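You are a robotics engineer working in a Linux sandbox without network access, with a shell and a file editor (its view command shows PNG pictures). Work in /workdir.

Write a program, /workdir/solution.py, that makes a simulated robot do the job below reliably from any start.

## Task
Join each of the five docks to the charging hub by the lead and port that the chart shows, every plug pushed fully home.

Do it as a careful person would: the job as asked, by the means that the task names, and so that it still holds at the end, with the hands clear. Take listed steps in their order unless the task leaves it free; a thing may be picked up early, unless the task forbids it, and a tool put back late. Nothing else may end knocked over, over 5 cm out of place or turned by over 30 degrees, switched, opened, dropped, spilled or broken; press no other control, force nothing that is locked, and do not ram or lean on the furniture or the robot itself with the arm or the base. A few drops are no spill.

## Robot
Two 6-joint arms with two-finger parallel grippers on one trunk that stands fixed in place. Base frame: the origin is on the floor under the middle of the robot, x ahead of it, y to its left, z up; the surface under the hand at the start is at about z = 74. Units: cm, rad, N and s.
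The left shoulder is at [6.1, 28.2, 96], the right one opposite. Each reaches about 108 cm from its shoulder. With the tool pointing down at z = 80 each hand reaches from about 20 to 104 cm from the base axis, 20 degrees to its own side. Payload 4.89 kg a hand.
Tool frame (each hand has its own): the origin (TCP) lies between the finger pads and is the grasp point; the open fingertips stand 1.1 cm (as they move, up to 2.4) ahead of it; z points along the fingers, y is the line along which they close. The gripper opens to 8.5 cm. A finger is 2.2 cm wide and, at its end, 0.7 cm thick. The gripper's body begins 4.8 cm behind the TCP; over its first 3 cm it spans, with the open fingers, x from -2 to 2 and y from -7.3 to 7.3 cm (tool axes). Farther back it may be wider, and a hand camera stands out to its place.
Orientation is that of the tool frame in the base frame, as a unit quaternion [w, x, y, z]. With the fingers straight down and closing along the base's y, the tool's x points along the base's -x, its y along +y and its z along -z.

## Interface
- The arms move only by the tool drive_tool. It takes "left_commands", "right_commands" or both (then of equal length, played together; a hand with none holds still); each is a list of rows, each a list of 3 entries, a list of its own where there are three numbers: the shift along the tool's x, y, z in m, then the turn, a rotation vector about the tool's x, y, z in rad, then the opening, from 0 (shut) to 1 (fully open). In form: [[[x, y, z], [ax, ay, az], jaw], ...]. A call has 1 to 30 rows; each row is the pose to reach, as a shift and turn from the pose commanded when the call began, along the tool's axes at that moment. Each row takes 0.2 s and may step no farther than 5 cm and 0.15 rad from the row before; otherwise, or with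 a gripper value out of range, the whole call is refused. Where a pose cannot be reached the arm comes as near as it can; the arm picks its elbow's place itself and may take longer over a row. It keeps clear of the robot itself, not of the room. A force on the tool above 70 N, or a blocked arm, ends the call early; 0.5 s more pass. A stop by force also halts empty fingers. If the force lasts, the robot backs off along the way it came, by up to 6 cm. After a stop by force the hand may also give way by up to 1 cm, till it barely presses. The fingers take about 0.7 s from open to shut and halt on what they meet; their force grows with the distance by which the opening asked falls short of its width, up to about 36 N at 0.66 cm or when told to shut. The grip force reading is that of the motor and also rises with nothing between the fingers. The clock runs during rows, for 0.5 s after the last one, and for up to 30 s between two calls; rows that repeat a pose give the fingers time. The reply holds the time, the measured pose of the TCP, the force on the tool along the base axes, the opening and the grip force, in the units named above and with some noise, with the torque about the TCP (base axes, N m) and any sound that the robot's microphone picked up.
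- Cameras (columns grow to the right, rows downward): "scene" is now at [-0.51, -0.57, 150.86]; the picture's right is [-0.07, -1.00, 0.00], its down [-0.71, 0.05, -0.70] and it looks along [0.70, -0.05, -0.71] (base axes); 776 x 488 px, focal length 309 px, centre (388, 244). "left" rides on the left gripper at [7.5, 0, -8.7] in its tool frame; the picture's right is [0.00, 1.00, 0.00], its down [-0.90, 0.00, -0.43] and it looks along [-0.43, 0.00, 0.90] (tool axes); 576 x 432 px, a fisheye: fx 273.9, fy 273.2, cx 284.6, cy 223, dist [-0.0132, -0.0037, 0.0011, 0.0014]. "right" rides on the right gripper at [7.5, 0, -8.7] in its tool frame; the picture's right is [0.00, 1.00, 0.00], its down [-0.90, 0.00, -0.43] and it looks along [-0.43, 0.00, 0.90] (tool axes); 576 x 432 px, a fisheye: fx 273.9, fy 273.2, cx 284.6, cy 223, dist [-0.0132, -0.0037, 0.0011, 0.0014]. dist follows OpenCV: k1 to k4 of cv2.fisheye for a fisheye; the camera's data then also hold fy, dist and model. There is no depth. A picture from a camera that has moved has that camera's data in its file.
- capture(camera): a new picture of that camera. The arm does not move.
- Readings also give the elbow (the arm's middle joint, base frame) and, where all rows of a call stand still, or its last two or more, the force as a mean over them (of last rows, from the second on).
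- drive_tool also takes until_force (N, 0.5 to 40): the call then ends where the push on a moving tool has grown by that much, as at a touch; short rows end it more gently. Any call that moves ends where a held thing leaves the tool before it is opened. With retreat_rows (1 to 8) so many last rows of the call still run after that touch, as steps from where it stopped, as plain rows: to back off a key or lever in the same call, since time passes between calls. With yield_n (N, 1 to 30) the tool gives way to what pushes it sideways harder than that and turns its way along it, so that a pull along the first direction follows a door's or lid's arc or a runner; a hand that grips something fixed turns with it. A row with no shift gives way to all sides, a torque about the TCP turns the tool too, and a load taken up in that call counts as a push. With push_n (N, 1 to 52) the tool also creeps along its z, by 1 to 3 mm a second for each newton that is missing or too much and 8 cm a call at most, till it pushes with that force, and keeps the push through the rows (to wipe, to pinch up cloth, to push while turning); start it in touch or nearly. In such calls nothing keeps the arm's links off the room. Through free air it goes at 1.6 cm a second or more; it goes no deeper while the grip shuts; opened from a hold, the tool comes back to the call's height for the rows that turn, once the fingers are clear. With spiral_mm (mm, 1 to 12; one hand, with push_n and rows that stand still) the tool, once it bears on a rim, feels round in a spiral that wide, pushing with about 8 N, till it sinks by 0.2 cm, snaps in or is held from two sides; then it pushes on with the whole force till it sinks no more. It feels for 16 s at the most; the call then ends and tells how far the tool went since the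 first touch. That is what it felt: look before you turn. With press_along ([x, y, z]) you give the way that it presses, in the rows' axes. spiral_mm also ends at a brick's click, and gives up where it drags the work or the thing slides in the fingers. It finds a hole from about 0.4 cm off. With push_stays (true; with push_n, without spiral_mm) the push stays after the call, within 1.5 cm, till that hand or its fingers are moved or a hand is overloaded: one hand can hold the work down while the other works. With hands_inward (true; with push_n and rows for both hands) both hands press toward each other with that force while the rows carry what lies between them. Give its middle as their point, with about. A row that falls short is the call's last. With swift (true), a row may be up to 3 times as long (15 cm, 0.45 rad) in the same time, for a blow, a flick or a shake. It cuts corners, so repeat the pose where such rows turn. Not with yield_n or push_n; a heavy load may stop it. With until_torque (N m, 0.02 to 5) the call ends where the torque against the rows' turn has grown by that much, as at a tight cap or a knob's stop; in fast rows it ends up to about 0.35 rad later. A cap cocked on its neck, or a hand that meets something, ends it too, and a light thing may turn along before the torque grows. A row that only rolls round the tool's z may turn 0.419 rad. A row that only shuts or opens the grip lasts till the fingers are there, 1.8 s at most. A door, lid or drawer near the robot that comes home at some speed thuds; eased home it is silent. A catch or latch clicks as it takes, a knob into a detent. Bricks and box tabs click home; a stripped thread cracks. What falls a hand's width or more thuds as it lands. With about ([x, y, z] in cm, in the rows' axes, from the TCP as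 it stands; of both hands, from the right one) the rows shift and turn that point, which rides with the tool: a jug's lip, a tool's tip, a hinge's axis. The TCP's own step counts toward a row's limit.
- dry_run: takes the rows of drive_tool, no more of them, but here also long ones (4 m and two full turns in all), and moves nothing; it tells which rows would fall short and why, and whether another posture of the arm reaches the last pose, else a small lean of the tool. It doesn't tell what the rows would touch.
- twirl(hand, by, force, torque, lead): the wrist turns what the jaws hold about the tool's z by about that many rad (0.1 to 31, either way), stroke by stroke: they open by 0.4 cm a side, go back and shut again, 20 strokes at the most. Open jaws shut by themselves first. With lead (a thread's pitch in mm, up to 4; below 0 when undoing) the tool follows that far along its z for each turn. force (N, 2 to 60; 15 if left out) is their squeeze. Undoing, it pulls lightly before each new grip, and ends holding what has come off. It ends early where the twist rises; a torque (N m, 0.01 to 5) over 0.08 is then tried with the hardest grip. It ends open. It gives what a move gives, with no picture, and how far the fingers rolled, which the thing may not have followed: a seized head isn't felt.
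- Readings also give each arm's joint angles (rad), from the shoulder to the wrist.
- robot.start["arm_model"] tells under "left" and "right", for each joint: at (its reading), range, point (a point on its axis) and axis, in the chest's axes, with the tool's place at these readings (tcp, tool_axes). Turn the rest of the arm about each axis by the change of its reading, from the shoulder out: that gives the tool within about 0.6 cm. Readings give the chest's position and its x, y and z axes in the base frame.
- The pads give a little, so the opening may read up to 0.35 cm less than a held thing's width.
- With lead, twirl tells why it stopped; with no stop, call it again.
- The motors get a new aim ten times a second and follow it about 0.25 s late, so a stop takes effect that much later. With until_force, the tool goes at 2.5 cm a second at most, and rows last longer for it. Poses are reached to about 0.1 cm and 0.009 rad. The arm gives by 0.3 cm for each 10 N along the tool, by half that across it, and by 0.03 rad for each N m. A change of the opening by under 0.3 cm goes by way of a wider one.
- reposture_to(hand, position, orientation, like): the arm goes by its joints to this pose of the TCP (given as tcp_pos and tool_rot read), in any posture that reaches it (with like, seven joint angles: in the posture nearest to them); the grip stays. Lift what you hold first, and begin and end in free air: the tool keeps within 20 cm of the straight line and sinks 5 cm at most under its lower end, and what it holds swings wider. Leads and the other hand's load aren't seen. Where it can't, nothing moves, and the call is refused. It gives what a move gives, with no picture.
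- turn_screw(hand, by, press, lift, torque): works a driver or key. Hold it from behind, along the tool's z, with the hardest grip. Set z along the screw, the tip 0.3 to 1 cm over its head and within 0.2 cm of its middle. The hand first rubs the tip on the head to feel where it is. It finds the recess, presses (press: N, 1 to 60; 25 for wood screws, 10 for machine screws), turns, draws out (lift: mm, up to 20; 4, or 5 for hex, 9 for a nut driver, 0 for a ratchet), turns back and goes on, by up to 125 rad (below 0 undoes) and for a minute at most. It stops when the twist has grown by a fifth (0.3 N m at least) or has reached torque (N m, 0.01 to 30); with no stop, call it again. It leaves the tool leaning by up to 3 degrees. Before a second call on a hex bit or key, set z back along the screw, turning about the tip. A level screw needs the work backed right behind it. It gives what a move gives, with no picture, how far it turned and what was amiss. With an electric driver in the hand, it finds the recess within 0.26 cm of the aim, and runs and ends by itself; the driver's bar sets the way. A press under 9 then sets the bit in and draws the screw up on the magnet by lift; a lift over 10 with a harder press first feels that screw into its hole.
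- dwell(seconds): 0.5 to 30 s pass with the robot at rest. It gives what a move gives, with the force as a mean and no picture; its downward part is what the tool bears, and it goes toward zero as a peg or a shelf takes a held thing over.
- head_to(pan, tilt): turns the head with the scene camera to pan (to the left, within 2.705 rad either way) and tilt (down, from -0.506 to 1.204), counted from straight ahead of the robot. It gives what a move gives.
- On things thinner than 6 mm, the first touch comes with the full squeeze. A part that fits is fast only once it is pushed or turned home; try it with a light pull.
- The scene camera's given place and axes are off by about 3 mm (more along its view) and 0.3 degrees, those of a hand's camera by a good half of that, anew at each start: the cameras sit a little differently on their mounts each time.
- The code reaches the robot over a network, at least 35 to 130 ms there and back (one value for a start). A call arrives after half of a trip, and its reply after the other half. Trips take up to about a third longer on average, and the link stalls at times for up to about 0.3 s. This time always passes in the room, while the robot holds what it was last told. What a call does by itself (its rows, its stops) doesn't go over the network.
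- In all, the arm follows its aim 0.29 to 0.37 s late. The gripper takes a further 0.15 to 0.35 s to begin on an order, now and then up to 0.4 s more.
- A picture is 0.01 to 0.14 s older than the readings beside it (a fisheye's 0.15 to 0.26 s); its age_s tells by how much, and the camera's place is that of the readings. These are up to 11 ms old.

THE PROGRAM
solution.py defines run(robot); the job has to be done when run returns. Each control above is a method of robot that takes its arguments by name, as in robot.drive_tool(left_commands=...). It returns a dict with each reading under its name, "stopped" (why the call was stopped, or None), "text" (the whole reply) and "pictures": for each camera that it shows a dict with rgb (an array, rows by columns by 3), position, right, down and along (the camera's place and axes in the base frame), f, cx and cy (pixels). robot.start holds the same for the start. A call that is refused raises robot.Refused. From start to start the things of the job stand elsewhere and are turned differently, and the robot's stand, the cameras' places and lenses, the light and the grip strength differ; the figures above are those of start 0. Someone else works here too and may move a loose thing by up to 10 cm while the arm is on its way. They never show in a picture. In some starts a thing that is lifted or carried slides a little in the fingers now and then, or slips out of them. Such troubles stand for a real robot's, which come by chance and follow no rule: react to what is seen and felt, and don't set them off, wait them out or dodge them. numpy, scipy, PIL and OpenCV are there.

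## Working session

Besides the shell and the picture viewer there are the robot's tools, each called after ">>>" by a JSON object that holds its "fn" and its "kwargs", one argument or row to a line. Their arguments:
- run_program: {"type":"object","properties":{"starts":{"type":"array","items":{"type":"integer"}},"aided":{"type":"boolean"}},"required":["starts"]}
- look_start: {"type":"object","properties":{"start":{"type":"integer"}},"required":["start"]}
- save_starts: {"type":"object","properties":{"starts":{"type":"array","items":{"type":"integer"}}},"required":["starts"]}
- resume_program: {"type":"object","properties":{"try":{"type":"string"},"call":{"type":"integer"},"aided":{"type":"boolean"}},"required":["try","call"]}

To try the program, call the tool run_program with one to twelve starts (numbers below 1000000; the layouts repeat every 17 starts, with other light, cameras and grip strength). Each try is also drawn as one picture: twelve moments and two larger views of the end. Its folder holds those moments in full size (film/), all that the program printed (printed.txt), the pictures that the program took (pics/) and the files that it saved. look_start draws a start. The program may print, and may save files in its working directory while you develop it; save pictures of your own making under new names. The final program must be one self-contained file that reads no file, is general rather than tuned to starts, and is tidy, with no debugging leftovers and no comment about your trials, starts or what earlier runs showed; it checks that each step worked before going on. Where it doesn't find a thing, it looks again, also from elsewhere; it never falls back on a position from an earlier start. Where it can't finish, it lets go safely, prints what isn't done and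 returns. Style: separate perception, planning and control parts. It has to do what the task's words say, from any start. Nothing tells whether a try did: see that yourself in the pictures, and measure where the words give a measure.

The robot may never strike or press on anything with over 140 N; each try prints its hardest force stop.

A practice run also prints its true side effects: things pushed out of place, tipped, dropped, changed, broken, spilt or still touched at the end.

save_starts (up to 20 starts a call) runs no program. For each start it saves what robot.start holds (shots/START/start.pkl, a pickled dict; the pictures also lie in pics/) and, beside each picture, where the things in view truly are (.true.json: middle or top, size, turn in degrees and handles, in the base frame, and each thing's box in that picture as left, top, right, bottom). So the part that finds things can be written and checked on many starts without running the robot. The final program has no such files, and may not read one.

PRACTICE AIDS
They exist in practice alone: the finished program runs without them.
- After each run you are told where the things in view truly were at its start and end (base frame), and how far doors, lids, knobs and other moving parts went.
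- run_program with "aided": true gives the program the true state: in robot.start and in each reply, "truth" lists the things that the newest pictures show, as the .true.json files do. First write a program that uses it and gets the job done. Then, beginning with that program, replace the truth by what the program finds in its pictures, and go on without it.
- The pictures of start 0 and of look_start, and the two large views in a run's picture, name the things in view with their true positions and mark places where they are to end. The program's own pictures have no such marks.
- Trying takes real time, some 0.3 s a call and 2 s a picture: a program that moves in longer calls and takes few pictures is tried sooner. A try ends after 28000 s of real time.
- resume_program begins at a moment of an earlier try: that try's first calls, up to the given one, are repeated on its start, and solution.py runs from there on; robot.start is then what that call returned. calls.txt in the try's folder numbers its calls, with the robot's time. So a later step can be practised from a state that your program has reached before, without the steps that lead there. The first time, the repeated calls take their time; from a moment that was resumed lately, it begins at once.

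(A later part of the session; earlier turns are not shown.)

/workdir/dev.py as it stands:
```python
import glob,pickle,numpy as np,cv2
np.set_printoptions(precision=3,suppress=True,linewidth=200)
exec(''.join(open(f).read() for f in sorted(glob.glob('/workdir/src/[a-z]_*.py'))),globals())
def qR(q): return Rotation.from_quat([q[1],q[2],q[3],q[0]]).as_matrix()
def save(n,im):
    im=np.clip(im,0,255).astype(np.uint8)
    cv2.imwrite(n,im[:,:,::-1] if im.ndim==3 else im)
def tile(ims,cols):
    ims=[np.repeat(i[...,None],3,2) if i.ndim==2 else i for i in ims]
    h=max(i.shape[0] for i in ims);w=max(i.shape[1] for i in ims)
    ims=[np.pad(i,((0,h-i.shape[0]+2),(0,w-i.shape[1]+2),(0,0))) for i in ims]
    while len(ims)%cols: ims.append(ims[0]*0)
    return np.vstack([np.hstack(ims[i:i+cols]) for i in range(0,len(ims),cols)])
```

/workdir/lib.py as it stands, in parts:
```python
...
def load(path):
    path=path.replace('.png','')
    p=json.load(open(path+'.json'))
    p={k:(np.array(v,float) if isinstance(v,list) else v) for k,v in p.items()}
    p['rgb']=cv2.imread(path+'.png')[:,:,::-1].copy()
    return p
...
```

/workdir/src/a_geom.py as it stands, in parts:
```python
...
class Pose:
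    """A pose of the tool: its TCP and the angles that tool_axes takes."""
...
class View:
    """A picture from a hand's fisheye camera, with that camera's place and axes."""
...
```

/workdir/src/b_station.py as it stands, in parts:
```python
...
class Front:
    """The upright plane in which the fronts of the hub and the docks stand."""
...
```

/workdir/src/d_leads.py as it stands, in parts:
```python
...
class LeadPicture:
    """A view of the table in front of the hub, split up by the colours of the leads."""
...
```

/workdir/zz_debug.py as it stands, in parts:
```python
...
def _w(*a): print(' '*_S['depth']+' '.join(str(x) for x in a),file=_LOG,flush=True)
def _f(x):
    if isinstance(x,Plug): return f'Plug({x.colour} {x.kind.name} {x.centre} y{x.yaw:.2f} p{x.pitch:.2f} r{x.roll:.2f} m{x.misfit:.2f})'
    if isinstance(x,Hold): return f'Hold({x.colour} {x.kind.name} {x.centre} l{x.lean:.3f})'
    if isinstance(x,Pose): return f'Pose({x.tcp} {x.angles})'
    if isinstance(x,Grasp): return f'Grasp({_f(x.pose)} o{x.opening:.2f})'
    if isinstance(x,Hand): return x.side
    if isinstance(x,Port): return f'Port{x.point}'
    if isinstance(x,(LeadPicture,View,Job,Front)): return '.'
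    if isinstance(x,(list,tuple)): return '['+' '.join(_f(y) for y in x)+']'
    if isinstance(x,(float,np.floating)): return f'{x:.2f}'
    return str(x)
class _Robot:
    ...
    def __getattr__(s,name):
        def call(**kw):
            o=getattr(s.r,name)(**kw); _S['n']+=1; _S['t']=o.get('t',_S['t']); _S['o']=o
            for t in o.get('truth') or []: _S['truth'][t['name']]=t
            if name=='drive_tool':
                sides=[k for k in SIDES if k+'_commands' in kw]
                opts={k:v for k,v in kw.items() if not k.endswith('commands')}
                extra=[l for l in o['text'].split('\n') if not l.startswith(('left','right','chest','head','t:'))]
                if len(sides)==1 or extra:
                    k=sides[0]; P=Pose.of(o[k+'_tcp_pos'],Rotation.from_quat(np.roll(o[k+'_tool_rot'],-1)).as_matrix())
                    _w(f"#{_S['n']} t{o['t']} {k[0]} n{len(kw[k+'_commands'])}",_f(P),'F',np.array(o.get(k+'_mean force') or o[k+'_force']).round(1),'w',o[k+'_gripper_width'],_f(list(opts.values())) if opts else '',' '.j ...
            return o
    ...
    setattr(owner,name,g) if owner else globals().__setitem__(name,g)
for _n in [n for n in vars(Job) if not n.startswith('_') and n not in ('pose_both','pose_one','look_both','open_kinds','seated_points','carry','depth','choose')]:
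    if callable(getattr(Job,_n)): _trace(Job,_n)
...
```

```bash
cd /workdir && head -150 runs/008_start0/log.txt | cut -c1-220 | sed -n '1,110p'
```

```text
> work []
 > find_station []
  #2 look0 left 
  #3 look1 right 
 > measure_ports []
  #5 look2 left 
  #6 look3 right 
  #8 look4 left 
  #9 look5 right 
  #11 look6 left 
  #13 look7 left 
  #16 look8 right 
  #18 look9 right 
  adjust Front(distance=np.float64(84.94591251272024), yaw=np.float64(-0.0001442583832200682)) [0.11 0.18 0.24] [84.94  4.98 77.93]
 > read_wiring []
  #21 look10 left 
 > survey []
  #24 look11 left 
  #25 look12 right 
 < survey [[. .] [Plug(blue wide [78.01 34.24 74.45] y0.13 p0.00 r0.00 m0.04) Plug(blue small [79.06 26.33 74.4 ] y0.14 p0.00 r0.00 m0.06) Plug(yellow wide [69.44 15.48 74.45] y0.54 p0.00 r0.00 m0.04) Plug(yellow small [
 > connect [Plug(blue small [79.06 26.33 74.4 ] y0.14 p0.00 r0.00 m0.06)]
  > hand_for [Plug(blue small [79.06 26.33 74.4 ] y0.14 p0.00 r0.00 m0.06)]
  < hand_for left
  > inspect [left Plug(blue small [79.06 26.33 74.4 ] y0.14 p0.00 r0.00 m0.06)]
   #27 look13 left 
   #29 look14 left 
  < inspect [[. .] Plug(blue small [79.05 26.34 74.47] y0.15 p-0.05 r0.11 m0.04)]
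    TRUE ([79.1, 26.3, 74.4], 0.14)
  > take [left Plug(blue small [79.05 26.34 74.47] y0.15 p-0.05 r0.11 m0.04) Grasp(Pose([78.03 26.19 76.77] [0.15 0.35 0.  ]) o2.58)]
   #30 t54.2 l n5 Pose([77.95 26.29 78.34] [ 0.15  0.36 -0.  ]) F [-0.2  0.1 -0.1] w 2.62 [6] 
   #31 t55.4 l n2 Pose([78.07 26.16 78.22] [ 0.15  0.36 -0.  ]) F [ 0.   0.2 -0.1] w 2.62  
   #32 t56.9 l n4 Pose([78.06 26.15 77.  ] [ 0.15  0.36 -0.  ]) F [0.6 0.3 0.2] w 2.62 [5] 
   #33 t58.2 l n3 Pose([78.06 26.15 76.7 ] [0.15 0.35 0.  ]) F [-0.5 -0.9  0.2] w 2.62 [5] 
   #34 t59.4 l n2 Pose([77.97 26.27 76.83] [ 0.15  0.36 -0.  ]) F [ 0.5 -0.1  0.8] w 2.62 [5] 
   #35 t60.5 l n2 Pose([78.04 26.17 76.71] [ 0.15  0.36 -0.  ]) F [ 0.7 -0.3  0.1] w 2.62 [5] 
   #36 t62.9 l n5 Pose([78.04 26.17 76.71] [ 0.15  0.36 -0.  ]) F [ 0.  -0.3  0.2] w 1.38  
  < take Hold(blue small [-0.18  0.    2.46] l0.302)
  #37 look15 left TRUE blue small plug [79.1, 26.3, 74.4] local [-0.19 -0.03  2.54]
  > bring [left Hold(blue small [-0.18  0.    2.46] l0.302) Port[84.95 22.48 77.93]]
   #38 t65.9 l n3 Pose([78.11 26.09 82.56] [ 0.15  0.36 -0.  ]) F [-1.2 -0.5 -0.4] w 1.38 [7] 
   #39 t68.3 l n3 Pose([79.97 22.5  82.38] [0.  0.3 0. ]) F [ 0.2 -0.5  0. ] w 1.38 [7] 
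   #40 t70.0 l n2 Pose([80.86 22.45 80.27] [0.  0.3 0. ]) F [-0.9 -0.2  0. ] w 1.38 [7] 
   #41 t71.1 l n2 Pose([81.3  22.53 80.17] [ 0.    0.3  -0.01]) F [ 0.7 -0.3  0. ] w 1.38  
  #42 look16 left TRUE blue small plug [82.2, 22.5, 77.8] local [-0.17 -0.02  2.53]
  > insert [left Hold(blue small [-0.18  0.    2.46] l0.302) Port[84.95 22.48 77.93]]
   #43 t72.3 l n2 Pose([81.69 22.5  80.15] [-0.01  0.3   0.  ]) F [-0.5 -0.1 -0.1] w 1.38  
   #44 t73.4 l n2 Pose([81.78 22.51 80.24] [0.  0.3 0. ]) F [ 0.1 -0.2 -0.8] w 1.38  
   #45 t74.6 l n2 Pose([81.79 22.51 80.25] [0.  0.3 0. ]) F [ 0.6  0.5 -0.5] w 1.38  
   #46 t75.7 l n2 Pose([81.71 22.39 80.26] [0.  0.3 0. ]) F [0.  0.3 0.1] w 1.38  
   #47 t76.8 l n2 Pose([81.73 22.52 80.14] [-0.01  0.3   0.  ]) F [-0.4 -0.5  0.8] w 1.38  
   #48 t78.0 l n2 Pose([81.83 22.51 80.22] [ 0.    0.3  -0.01]) F [0.2 0.3 0.4] w 1.38  
   #49 t80.9 l n13 Pose([82.63 22.47 80.31] [ 0.   0.3 -0. ]) F [-0.1  0.7 -1.2] w 1.38 [18] heard: snap stopped in row 12 (left hand): the force on the tool changed by as much as was asked; the commanded pose now lies o
   #50 t82.2 l n3 Pose([82.63 22.47 80.31] [ 0.   0.3 -0. ]) F [-0.7  0.3 -0.7] w 1.38  
   #51 t84.4 l n8 Pose([82.65 22.47 80.34] [ 0.    0.29 -0.  ]) F [-3.3  1.2 -0.4] w 1.38 [21.29] stopped in row 8 (left hand): the force on the tool changed by as much as was asked; the commanded pose now lies on the ro
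  #52 look17 left TRUE blue small plug [83.6, 22.5, 78.0] local [-0.24  0.04  2.51]
  > let_go [left Hold(blue small [-0.18  0.    2.46] l0.302)]
   #53 t86.6 l n5 Pose([82.78 22.48 80.26] [ 0.   0.3 -0. ]) F [-0.8  0.2 -0.1] w 2.29  
   #54 t88.2 l n3 Pose([82.08 22.53 82.32] [ 0.   0.3 -0. ]) F [-1.3  0.3 -0.1] w 2.29 [8] 
   #55 t89.9 l n5 Pose([79.05 22.45 88.25] [ 0.   0.3 -0. ]) F [-0.3  0.   0. ] w 2.29  
  #56 look18 left 
  #57 t90.9 l n1 Pose([77.07 22.41 90.05] [ 0.   0.3 -0. ]) F [-0.1  0.3 -0.7] w 2.29  
 > survey []
  #59 look19 left 
  #60 look20 right 
 < survey [[. .] [Plug(blue wide [78.04 34.26 74.45] y0.14 p0.00 r0.00 m0.04) Plug(yellow wide [69.46 15.47 74.45] y0.54 p0.00 r0.00 m0.04) Plug(yellow small [73.57  8.59 74.4 ] y0.52 p0.00 r0.00 m0.05) Plug(white wide [
 > connect [Plug(red wide [77.03  1.32 74.45] y0.25 p0.00 r0.00 m0.05)]
  > hand_for [Plug(red wide [77.03  1.32 74.45] y0.25 p0.00 r0.00 m0.05)]
  < hand_for right
  > inspect [right Plug(red wide [77.03  1.32 74.45] y0.25 p0.00 r0.00 m0.05)]
   #62 look21 right 
   #64 look22 right 
  < inspect [[. .] Plug(red wide [77.06  1.34 74.39] y0.24 p0.03 r-0.00 m0.05)]
    TRUE ([77.1, 1.3, 74.4], 0.23)
  > take [right Plug(red wide [77.06  1.34 74.39] y0.24 p0.03 r-0.00 m0.05) Grasp(Pose([76.24  1.14 76.75] [0.24 0.27 0.  ]) o2.80)]
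   #65 t105.4 r n5 Pose([76.33  1.11 78.28] [0.24 0.28 0.  ]) F [0.  0.1 0.1] w 2.77 [6] 
   #66 t106.5 r n2 Pose([76.33  1.12 78.28] [ 0.25  0.27 -0.01]) F [ 0.3 -0.4  0.7] w 2.77  
   #67 t108.1 r n4 Pose([76.14  1.21 76.83] [0.25 0.27 0.  ]) F [ 0.  -0.7 -0.4] w 2.77 [5] 
   #68 t109.2 r n2 Pose([76.23  1.18 76.7 ] [ 0.24  0.27 -0.  ]) F [ 0.1 -0.5 -0.2] w 2.77 [5] 
   #69 t111.6 r n5 Pose([76.24  1.17 76.7 ] [ 0.24  0.27 -0.  ]) F [-0.   0.   0.3] w 1.71  
  < take Hold(red wide [-0.18 -0.    2.45] l0.300)
  #70 look23 right TRUE red wide plug [77.1, 1.4, 74.5] local [-0.27  0.02  2.36]
  > bring [right Hold(red wide [-0.18 -0.    2.45] l0.300) Port[84.95 -2.22 77.93]]
   #71 t114.7 r n3 Pose([76.23  1.14 82.58] [ 0.24  0.27 -0.  ]) F [-0.2  0.2 -1.6] w 1.71 [7] 
   #72 t117.4 r n3 Pose([79.89 -2.13 82.47] [ 0.   0.3 -0. ]) F [0.5 1.4 0. ] w 1.71 [7] 
   #73 t119.1 r n2 Pose([80.56 -2.23 80.17] [-0.   0.3  0. ]) F [-0.7  0.2 -0.3] w 1.71 [7] 
   #74 t120.2 r n2 Pose([81.1  -2.28 80.25] [-0.   0.3  0. ]) F [ 0.6 -0.1  0.1] w 1.71  
  #75 look24 right TRUE red wide plug [82.0, -2.3, 78.0] local [-0.2  -0.02  2.41]
  > insert [right Hold(red wide [-0.18 -0.    2.45] l0.300) Port[84.95 -2.22 77.93]]
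   #76 t121.4 r n2 Pose([81.54 -2.23 80.21] [ 0.01  0.31 -0.  ]) F [-0.2 -0.5  0.6] w 1.71  
   #77 t125.0 r n13 Pose([82.77 -2.21 80.19] [ 0.01  0.29 -0.  ]) F [-1.3 -0.1 -0.5] w 1.69 [18] heard: snap stopped in row 13 (right hand): the force on the tool changed by as much as was asked; the commanded pose now l
   #78 t126.3 r n3 Pose([82.75 -2.22 80.18] [ 0.01  0.3  -0.  ]) F [-2.8  1.2 -0.2] w 1.69  
   #79 t128.6 r n8 Pose([82.78 -2.2  80.2 ] [ 0.01  0.29 -0.01]) F [-2.8  1.  -0.5] w 1.69 [19.21] stopped in row 8 (right hand): the force on the tool changed by as much as was asked; the commanded pose now lies on the 
  #80 look25 right TRUE red wide plug [83.7, -2.2, 78.0] local [-0.26  0.01  2.37]
  > let_go [right Hold(red wide [-0.18 -0.    2.45] l0.300)]
   #81 t131.0 r n5 Pose([82.86 -2.29 80.19] [ 0.01  0.31 -0.  ]) F [-0.4  0.1 -0.1] w 2.58  
   #82 t132.6 r n3 Pose([82.19 -2.26 82.08] [ 0.01  0.31 -0.  ]) F [-0.3 -0.1  0.4] w 2.58 [8] 
   #83 t134.3 r n5 Pose([79.29 -2.25 88.09] [ 0.01  0.31 -0.  ]) F [-0.4 -0.1  0. ] w 2.58  
  #84 look26 right 
  #85 t135.3 r n1 Pose([77.25 -2.23 90.02] [ 0.01  0.31 -0.  ]) F [-0.8  0.5 -0.3] w 2.58  
 > survey []
  #87 look27 left 
  #88 look28 right 
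 < survey [[. .] [Plug(blue wide [78.04 34.26 74.45] y0.14 p0.00 r0.00 m0.04) Plug(yellow wide [69.44 15.47 74.45] y0.54 p0.00 r0.00 m0.06) Plug(yellow small [73.56  8.63 74.4 ] y0.53 p0.00 r0.00 m0.05) Plug(white wide [
 > connect [Plug(red small [78.89 -6.54 74.4 ] y0.30 p0.00 r0.00 m0.06)]
  > hand_for [Plug(red small [78.89 -6.54 74.4 ] y0.30 p0.00 r0.00 m0.06)]
  < hand_for right
  > inspect [right Plug(red small [78.89 -6.54 74.4 ] y0.30 p0.00 r0.00 m0.06)]
   #90 look29 right 
   #92 look30 right 
  < inspect [[. .] Plug(red small [78.92 -6.51 74.38] y0.30 p0.01 r-0.01 m0.06)]
```

View /workdir/runs/008_start0/film.png

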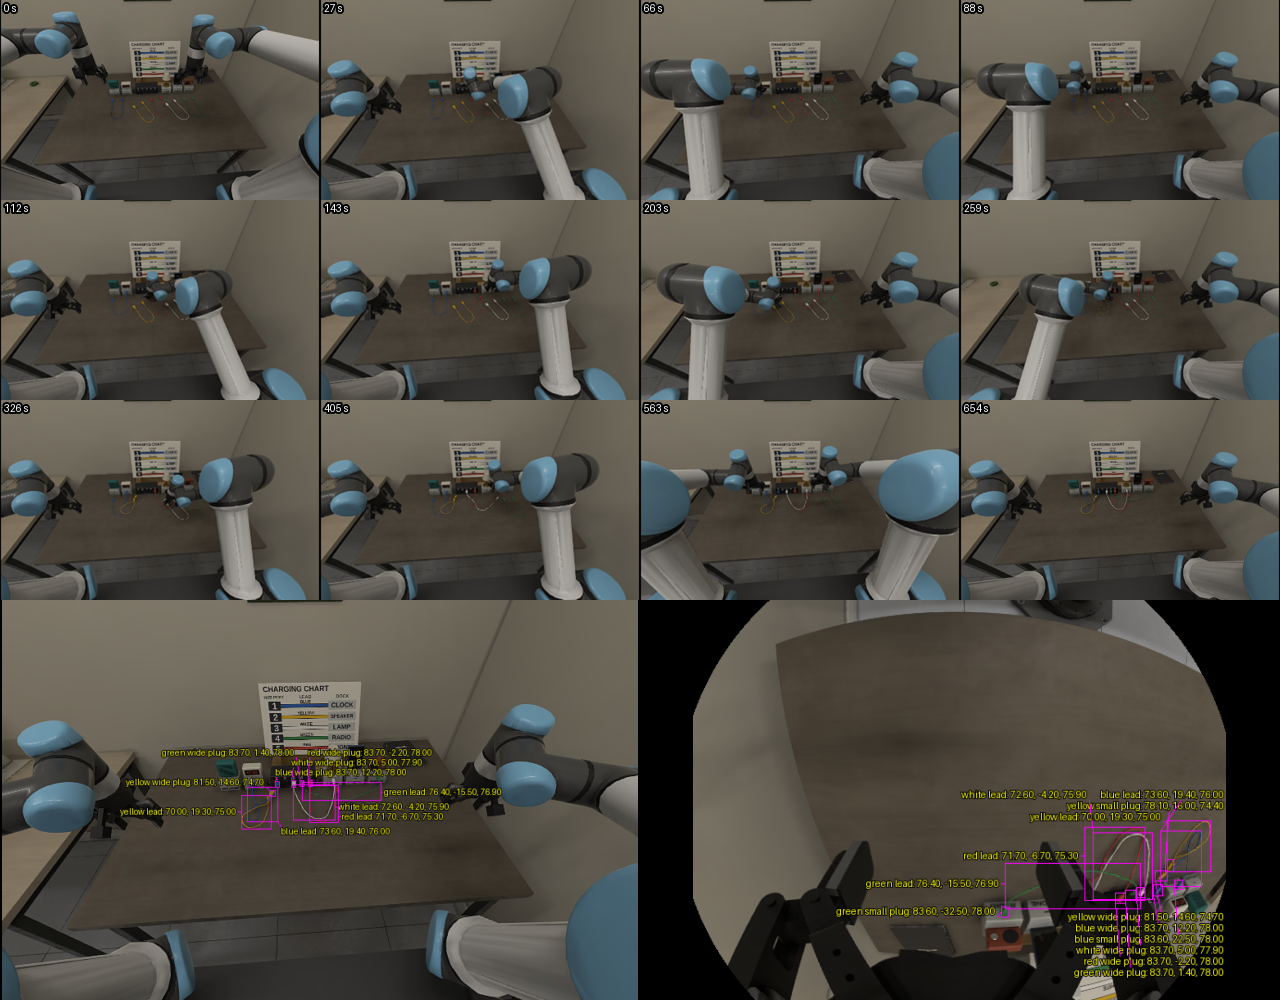

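```bash
cd /workdir && sed -i "s/' '.join(extra)\[:160\]/_short(' '.join(extra))/; s/^def _f(x):/def _short(t):\n    import re\n    t=re.sub(r'the force on the tool changed by as much as was asked; the commanded pose now lies on the row.s line.*','FORCE',t); return t[:200]\ndef _f(x):/; s/'open_kinds',/'open_kinds','hand_for','survey',/" zz_debug.py && grep -n "stopped" runs/008_start0/calls.txt | head -3; sed -n '110,$p' runs/008_start0/log.txt | grep -E "connect|!!|TRUE .* local|stopped|heard|< take" | sed -E 's/stopped in row ([0-9]+).*asked.*/STOP\1/; s/Pose//' | cut -c1-170 | head -90
```

```text
  < take Hold(red small [-0.19  0.    2.51] l0.306)
  #101 look31 right TRUE red small plug [78.8, -6.6, 74.4] local [-0.07 -0.01  2.44]
  #107 look32 right TRUE red small plug [82.1, -22.5, 78.0] local [-0.12 -0.    2.41]
   #110 t178.4 r n13 ([ 82.78 -22.49  80.3 ] [ 0.01  0.29 -0.  ]) F [-1.4  1.1 -0.4] w 1.37 [18] heard: snap STOP13
   #112 t182.2 r n8 ([ 82.79 -22.49  80.31] [ 0.01  0.29 -0.  ]) F [-1.7 -0.1 -1.3] w 1.37 [19.52] STOP8
  #113 look33 right TRUE red small plug [83.6, -22.5, 78.0] local [-0.12 -0.01  2.44]
 > connect [Plug(yellow wide [69.46 15.48 74.45] y0.54 p0.00 r0.00 m0.06)]
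  < take Hold(yellow wide [-0.17  0.    2.53] l0.299)
  #131 look39 left TRUE yellow wide plug [69.6, 15.5, 74.5] local [-0.32  0.05  2.47]
  #136 look40 left TRUE yellow wide plug [82.1, 8.5, 78.0] local [-0.31 -0.04  2.48]
   #143 t232.1 l n13 ([82.67  8.58 80.34] [-0.01  0.29  0.  ]) F [-1.3  0.2  0.4] w 1.66 [18] heard: snap STOP13
   #145 t235.6 l n8 ([82.67  8.57 80.33] [-0.01  0.29  0.  ]) F [-2.4  0.2  2.3] w 1.66 [18.86] STOP8
  #146 look41 left TRUE yellow wide plug [83.7, 8.6, 78.0] local [-0.33  0.02  2.53]
 > connect [Plug(yellow small [77.48  7.79 74.4 ] y0.55 p0.00 r0.00 m0.13)]
  < take Hold(yellow small [ 0.2  -0.    2.54] l0.296)
  #164 look47 left TRUE yellow small plug [77.9, 8.0, 74.4] local [-0.06 -0.01  2.55]
   #166 t267.6 l n13 ([77.77 11.61 82.51] [ 0.52  0.31 -0.  ]) F [ 1.8 -3.1 -2.1] w 1.36 [7] STOP3
   !! bring Setback('the yellow lead caught on the way')
  !! connect Setback('the yellow lead caught on the way')
 > connect [Plug(yellow small [79.12 10.91 74.4 ] y0.14 p0.00 r0.00 m0.15)]
   #184 t296.7 l n5 ([78.46 10.98 76.86] [0.19 0.33 0.  ]) F [-1.7  2.6  7.6] w 1.36  heard: pop
  < take Hold(yellow small [ 0.17 -0.    2.55] l0.295)
  #185 look52 left TRUE yellow small plug [79.2, 11.1, 74.4] local [ 0.09 -0.03  2.57]
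   #187 t303.0 l n12 ([78.94 16.37 82.46] [0.14 0.32 0.  ]) F [-1.3 -0.3 -0.3] w 1.31 [7] STOP4
   !! bring Setback('the yellow lead caught on the way')
   #189 t307.4 l n6 ([76.98 16.27 77.95] [0.14 0.32 0.  ]) F [ 0.7  0.4 -0.1] w 1.31 [5] STOP6
  !! connect Setback('the yellow lead caught on the way')
 > connect [Plug(white wide [ 70.25 -11.31  74.45] y0.50 p0.00 r0.00 m0.05)]
  < take Hold(white wide [-0.26 -0.    2.42] l0.302)
  #205 look57 right TRUE white wide plug [70.2, -11.2, 74.5] local [-0.3   0.01  2.52]
  #210 look58 right TRUE white wide plug [81.9, 5.0, 77.8] local [-0.19 -0.03  2.61]
   #217 t356.9 r n13 ([82.72  5.02 80.25] [ 0.    0.29 -0.  ]) F [-16.5  -2.1   4.5] w 1.69 [18] heard: snap
   #219 t359.5 r n8 ([82.72  5.02 80.25] [ 0.01  0.29 -0.  ]) F [-1.   0.6  2.3] w 1.69 [5.80] STOP4
  #220 look59 right TRUE white wide plug [83.7, 5.0, 77.9] local [-0.27 -0.02  2.53]
 > connect [Plug(white small [ 76.97 -19.67  74.4 ] y-0.53 p0.00 r0.00 m0.10)]
  !! connect Setback('no grasp')
 > connect [Plug(white small [ 77.01 -19.69  74.4 ] y-0.52 p0.00 r0.00 m0.12)]
  < take Hold(white small [-0.17  0.    2.52] l0.292)
  #244 look69 right TRUE white small plug [77.0, -19.7, 74.4] local [-0.28 -0.01  2.85]
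   #245 t397.6 r n3 ([ 75.97 -19.05  82.51] [-0.54  0.35  0.  ]) F [ 0.7 -0.4 -0.6] w 0.0 [7] stopped in row 3 (right hand): the held thing left the tool; the commanded p
   !! bring Setback('the white lead caught on the way')
   #247 t401.7 r n6 ([ 76.06 -19.05  77.41] [-0.54  0.36  0.  ]) F [ 0.1 -0.1  1.8] w 0.0 [5] STOP6
  !! connect Setback('the white lead caught on the way')
 > connect [Plug(white small [ 77.29 -21.4   74.4 ] y-0.68 p0.00 r0.00 m0.07)]
  < take Hold(white small [-0.17  0.    2.43] l0.302)
  #263 look74 right TRUE white small plug [77.3, -21.4, 74.4] local [-0.19  0.03  2.66]
   #265 t433.2 r n6 ([ 80.15 -12.59  82.4 ] [0.   0.31 0.  ]) F [-0.6 -0.2 -0.7] w 1.38 [7] heard: pop
  #268 look75 right TRUE white small plug [82.2, -12.5, 77.8] local [-0.17 -0.02  2.58]
   #273 t442.8 r n13 ([ 82.   -12.48  80.19] [ 0.01  0.29 -0.01]) F [-1.9  0.6  0.4] w 1.38 [18] STOP8
   #279 t451.3 r n13 ([ 82.63 -12.48  80.46] [ 0.    0.3  -0.01]) F [-1.9  0.4 -0.6] w 1.38 [18] heard: snap STOP12
   #281 t454.9 r n8 ([ 82.66 -12.48  80.43] [ 0.   0.3 -0. ]) F [-1.2 -0.9 -0.2] w 1.38 [19.38] STOP8
  #282 look76 right TRUE white small plug [83.6, -12.5, 78.0] local [-0.19 -0.02  2.6 ]
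 > connect [Plug(blue wide [78.04 34.25 74.45] y0.14 p0.00 r0.00 m0.05)]
  < take Hold(blue wide [-0.17  0.    2.48] l0.300)
  #300 look82 left TRUE blue wide plug [78.2, 34.3, 74.5] local [-0.3   0.04  2.52]
  #305 look83 left TRUE blue wide plug [82.0, 12.2, 77.9] local [-0.23  0.05  2.56]
   #307 t500.6 l n13 ([82.69 12.17 80.38] [ 0.   0.3 -0. ]) F [-2.8 -0.2  2. ] w 1.68 [18] heard: snap STOP13
   #309 t504.4 l n8 ([82.69 12.17 80.37] [0.  0.3 0. ]) F [-0.9  0.5  1.8] w 1.68 [19.60] STOP8
  #310 look84 left TRUE blue wide plug [83.7, 12.2, 78.0] local [-0.27  0.03  2.56]
 > connect [Plug(green small [ 76.   -34.71  74.4 ] y0.16 p0.00 r0.00 m0.07)]
  < take Hold(green small [-0.19 -0.    2.46] l0.294)
  #328 look90 right TRUE green small plug [76.0, -34.7, 74.4] local [-0.19 -0.04  2.54]
  #333 look91 right TRUE green small plug [82.2, -32.5, 77.8] local [-0.2   0.02  2.54]
   #340 t549.2 r n13 ([ 82.72 -32.51  80.31] [-0.    0.29 -0.  ]) F [-2.1  0.6  3.4] w 1.37 [18] heard: snap STOP13
   #342 t552.9 r n8 ([ 82.75 -32.52  80.32] [-0.    0.28  0.  ]) F [-3.8 -0.2  3.1] w 1.37 [19.92] STOP8
  #343 look92 right TRUE green small plug [83.6, -32.5, 78.0] local [-0.18  0.01  2.46]
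 > connect [Plug(green wide [ 74.68 -26.69  74.45] y0.08 p0.00 r0.00 m0.03)]
  < take Hold(green wide [-0.21 -0.    2.54] l0.302)
  #361 look98 right TRUE green wide plug [74.8, -26.6, 74.5] local [-0.32  0.04  2.47]
  #366 look99 right TRUE green wide plug [82.1, 1.4, 78.0] local [-0.39  0.03  2.53]
   #369 t602.9 r n13 ([82.64  1.45 80.34] [ 0.01  0.29 -0.01]) F [-0.2 -0.3 -0.3] w 1.67 [18] heard: snap STOP13
   #371 t606.4 r n8 ([82.64  1.45 80.34] [ 0.01  0.29 -0.01]) F [-2.4 -0.4  0.2] w 1.67 [18.63] STOP8
  #372 look100 right TRUE green wide plug [83.7, 1.4, 78.0] local [-0.34 -0.04  2.55]
 > connect [Plug(yellow small [81.55 14.79 74.4 ] y-0.40 p0.00 r0.00 m0.09)]
   !! inspect Setback('the yellow plug is no longer where it was')
  !! connect Setback('the yellow plug is no longer where it was')
 > connect [Plug(yellow small [81.57 14.88 74.4 ] y-0.37 p0.00 r0.00 m0.10)]
   !! inspect Setback('the yellow plug is no longer where it was')
  !! connect Setback('the yellow plug is no longer where it was')
 > connect [Plug(yellow small [78.04 15.92 74.4 ] y2.95 p0.00 r0.00 m0.31)]
   !! inspect Setback('the yellow plug is no longer where it was')
  !! connect Setback('the yellow plug is no longer where it was')
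```

```bash
cd /workdir && cat >> dev.py <<'E'
class Run:
    def __init__(s,d):
        s.d=glob.glob(f'/workdir/runs/{d}')[0]; s.log=pickle.load(open(s.d+'/log.pkl','rb'))
        s.files=[f for f in sorted(glob.glob(s.d+'/pics/*.png'),key=lambda f:int(f.split('/')[-1].split('_')[0])) if not f.split('/')[-1].startswith('000_')]
        s.V=s.log['views']; s.files=s.files[-len(s.V):]
    def view(s,i):
        e=s.V[i]; p=dict(e['picture'],rgb=cv2.imread(s.files[i])[:,:,::-1])
        v=View(p,e['side'],Pose(e['tcp'],*e['angles']),e['opening'],e['mount']); v.truth=e['truth']; v.tag=e['tag']
        v.front=Front(*e['front']) if e['front'] else None
        return v
    def pic(s,i): v=s.view(i); return LeadPicture(v,v.front)
E
cat > sh.py <<'E'
import sys
from dev import *
r=Run(sys.argv[1]); cols=int(sys.argv[2]); ims=[]
for a in sys.argv[3:]:
    z=a.endswith('z'); i=int(a.rstrip('z')); im=r.view(i).rgb
    im=255*(im/255)**0.8
    im=cv2.resize(im[110:290,155:415],None,fx=1.77,fy=1.77,interpolation=cv2.INTER_CUBIC) if z else im[:318,58:518]
    im=np.ascontiguousarray(im[::-1,::-1]); cv2.putText(im,str(i),(4,18),0,.6,(255,255,0),2); ims.append(im)
save('v/a.png',tile(ims,cols))
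E
python3 sh.py 008_start0 4 43 46 47 51 52 60 64 68 69 73 74 103
```

```text
(no output)
```

View /workdir/v/a.png

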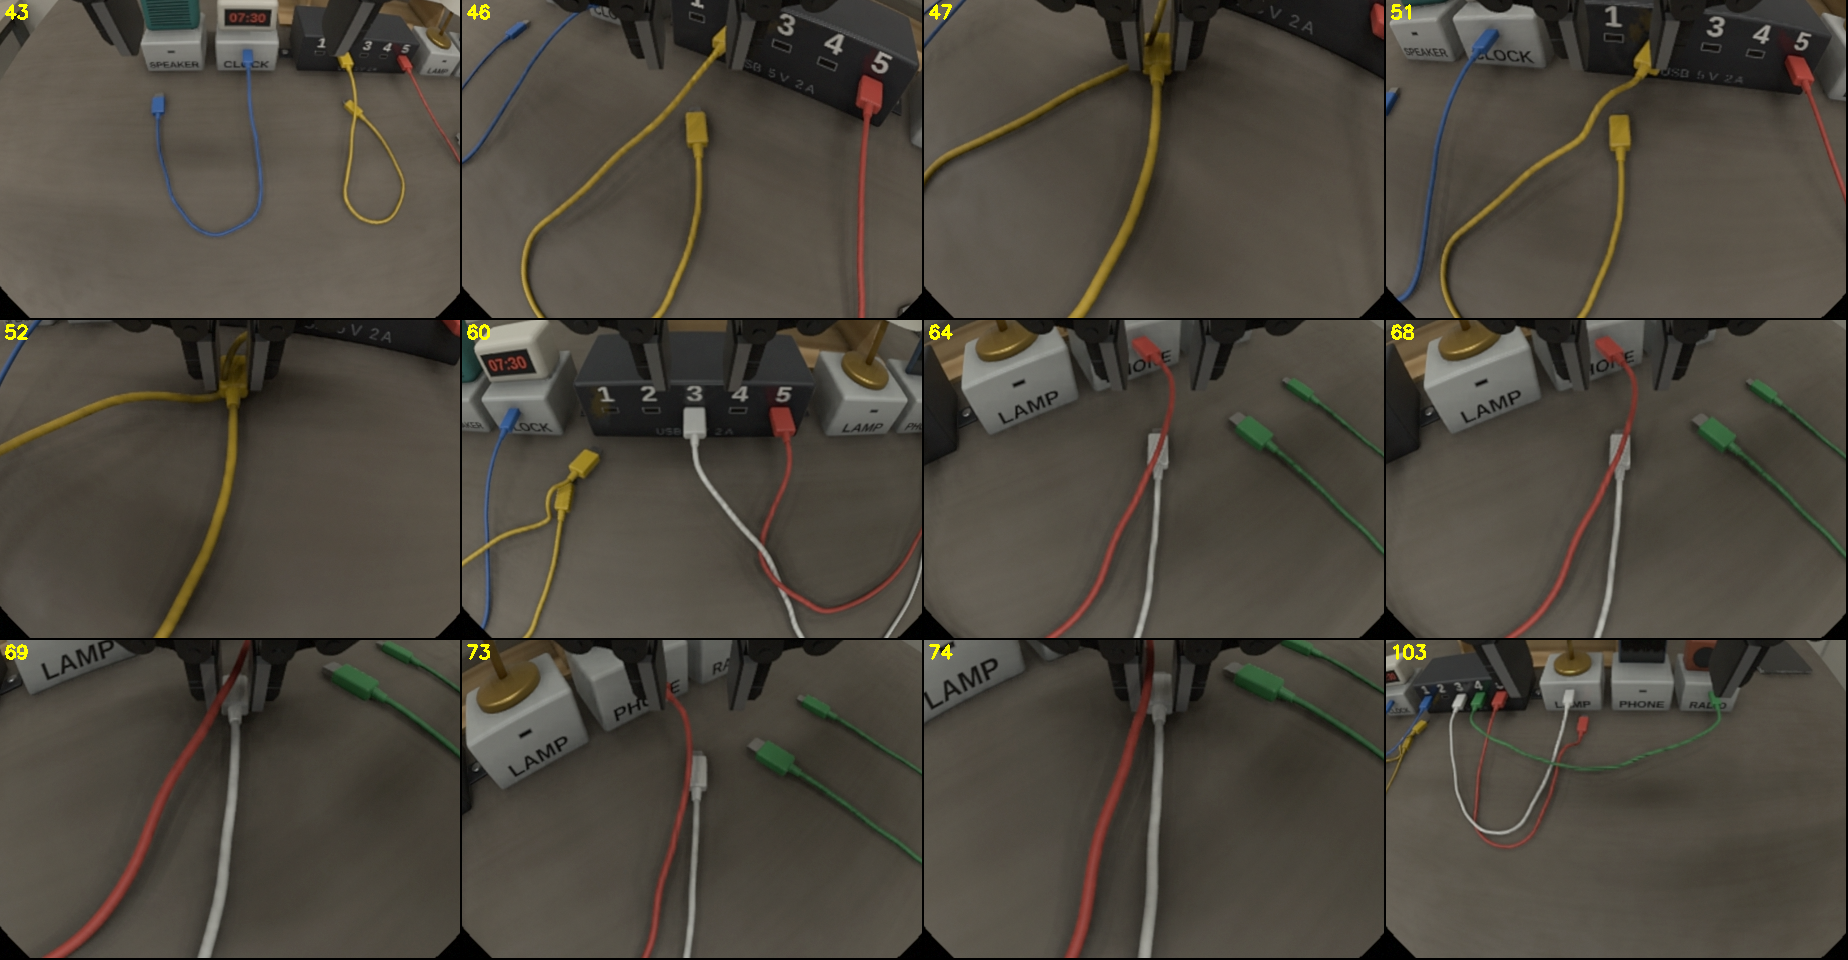

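```bash
cd /workdir && python3 sh.py 008_start0 4 75z 76z 77z 93z 59z 60z 101z 100z
```

```text
(no output)
```

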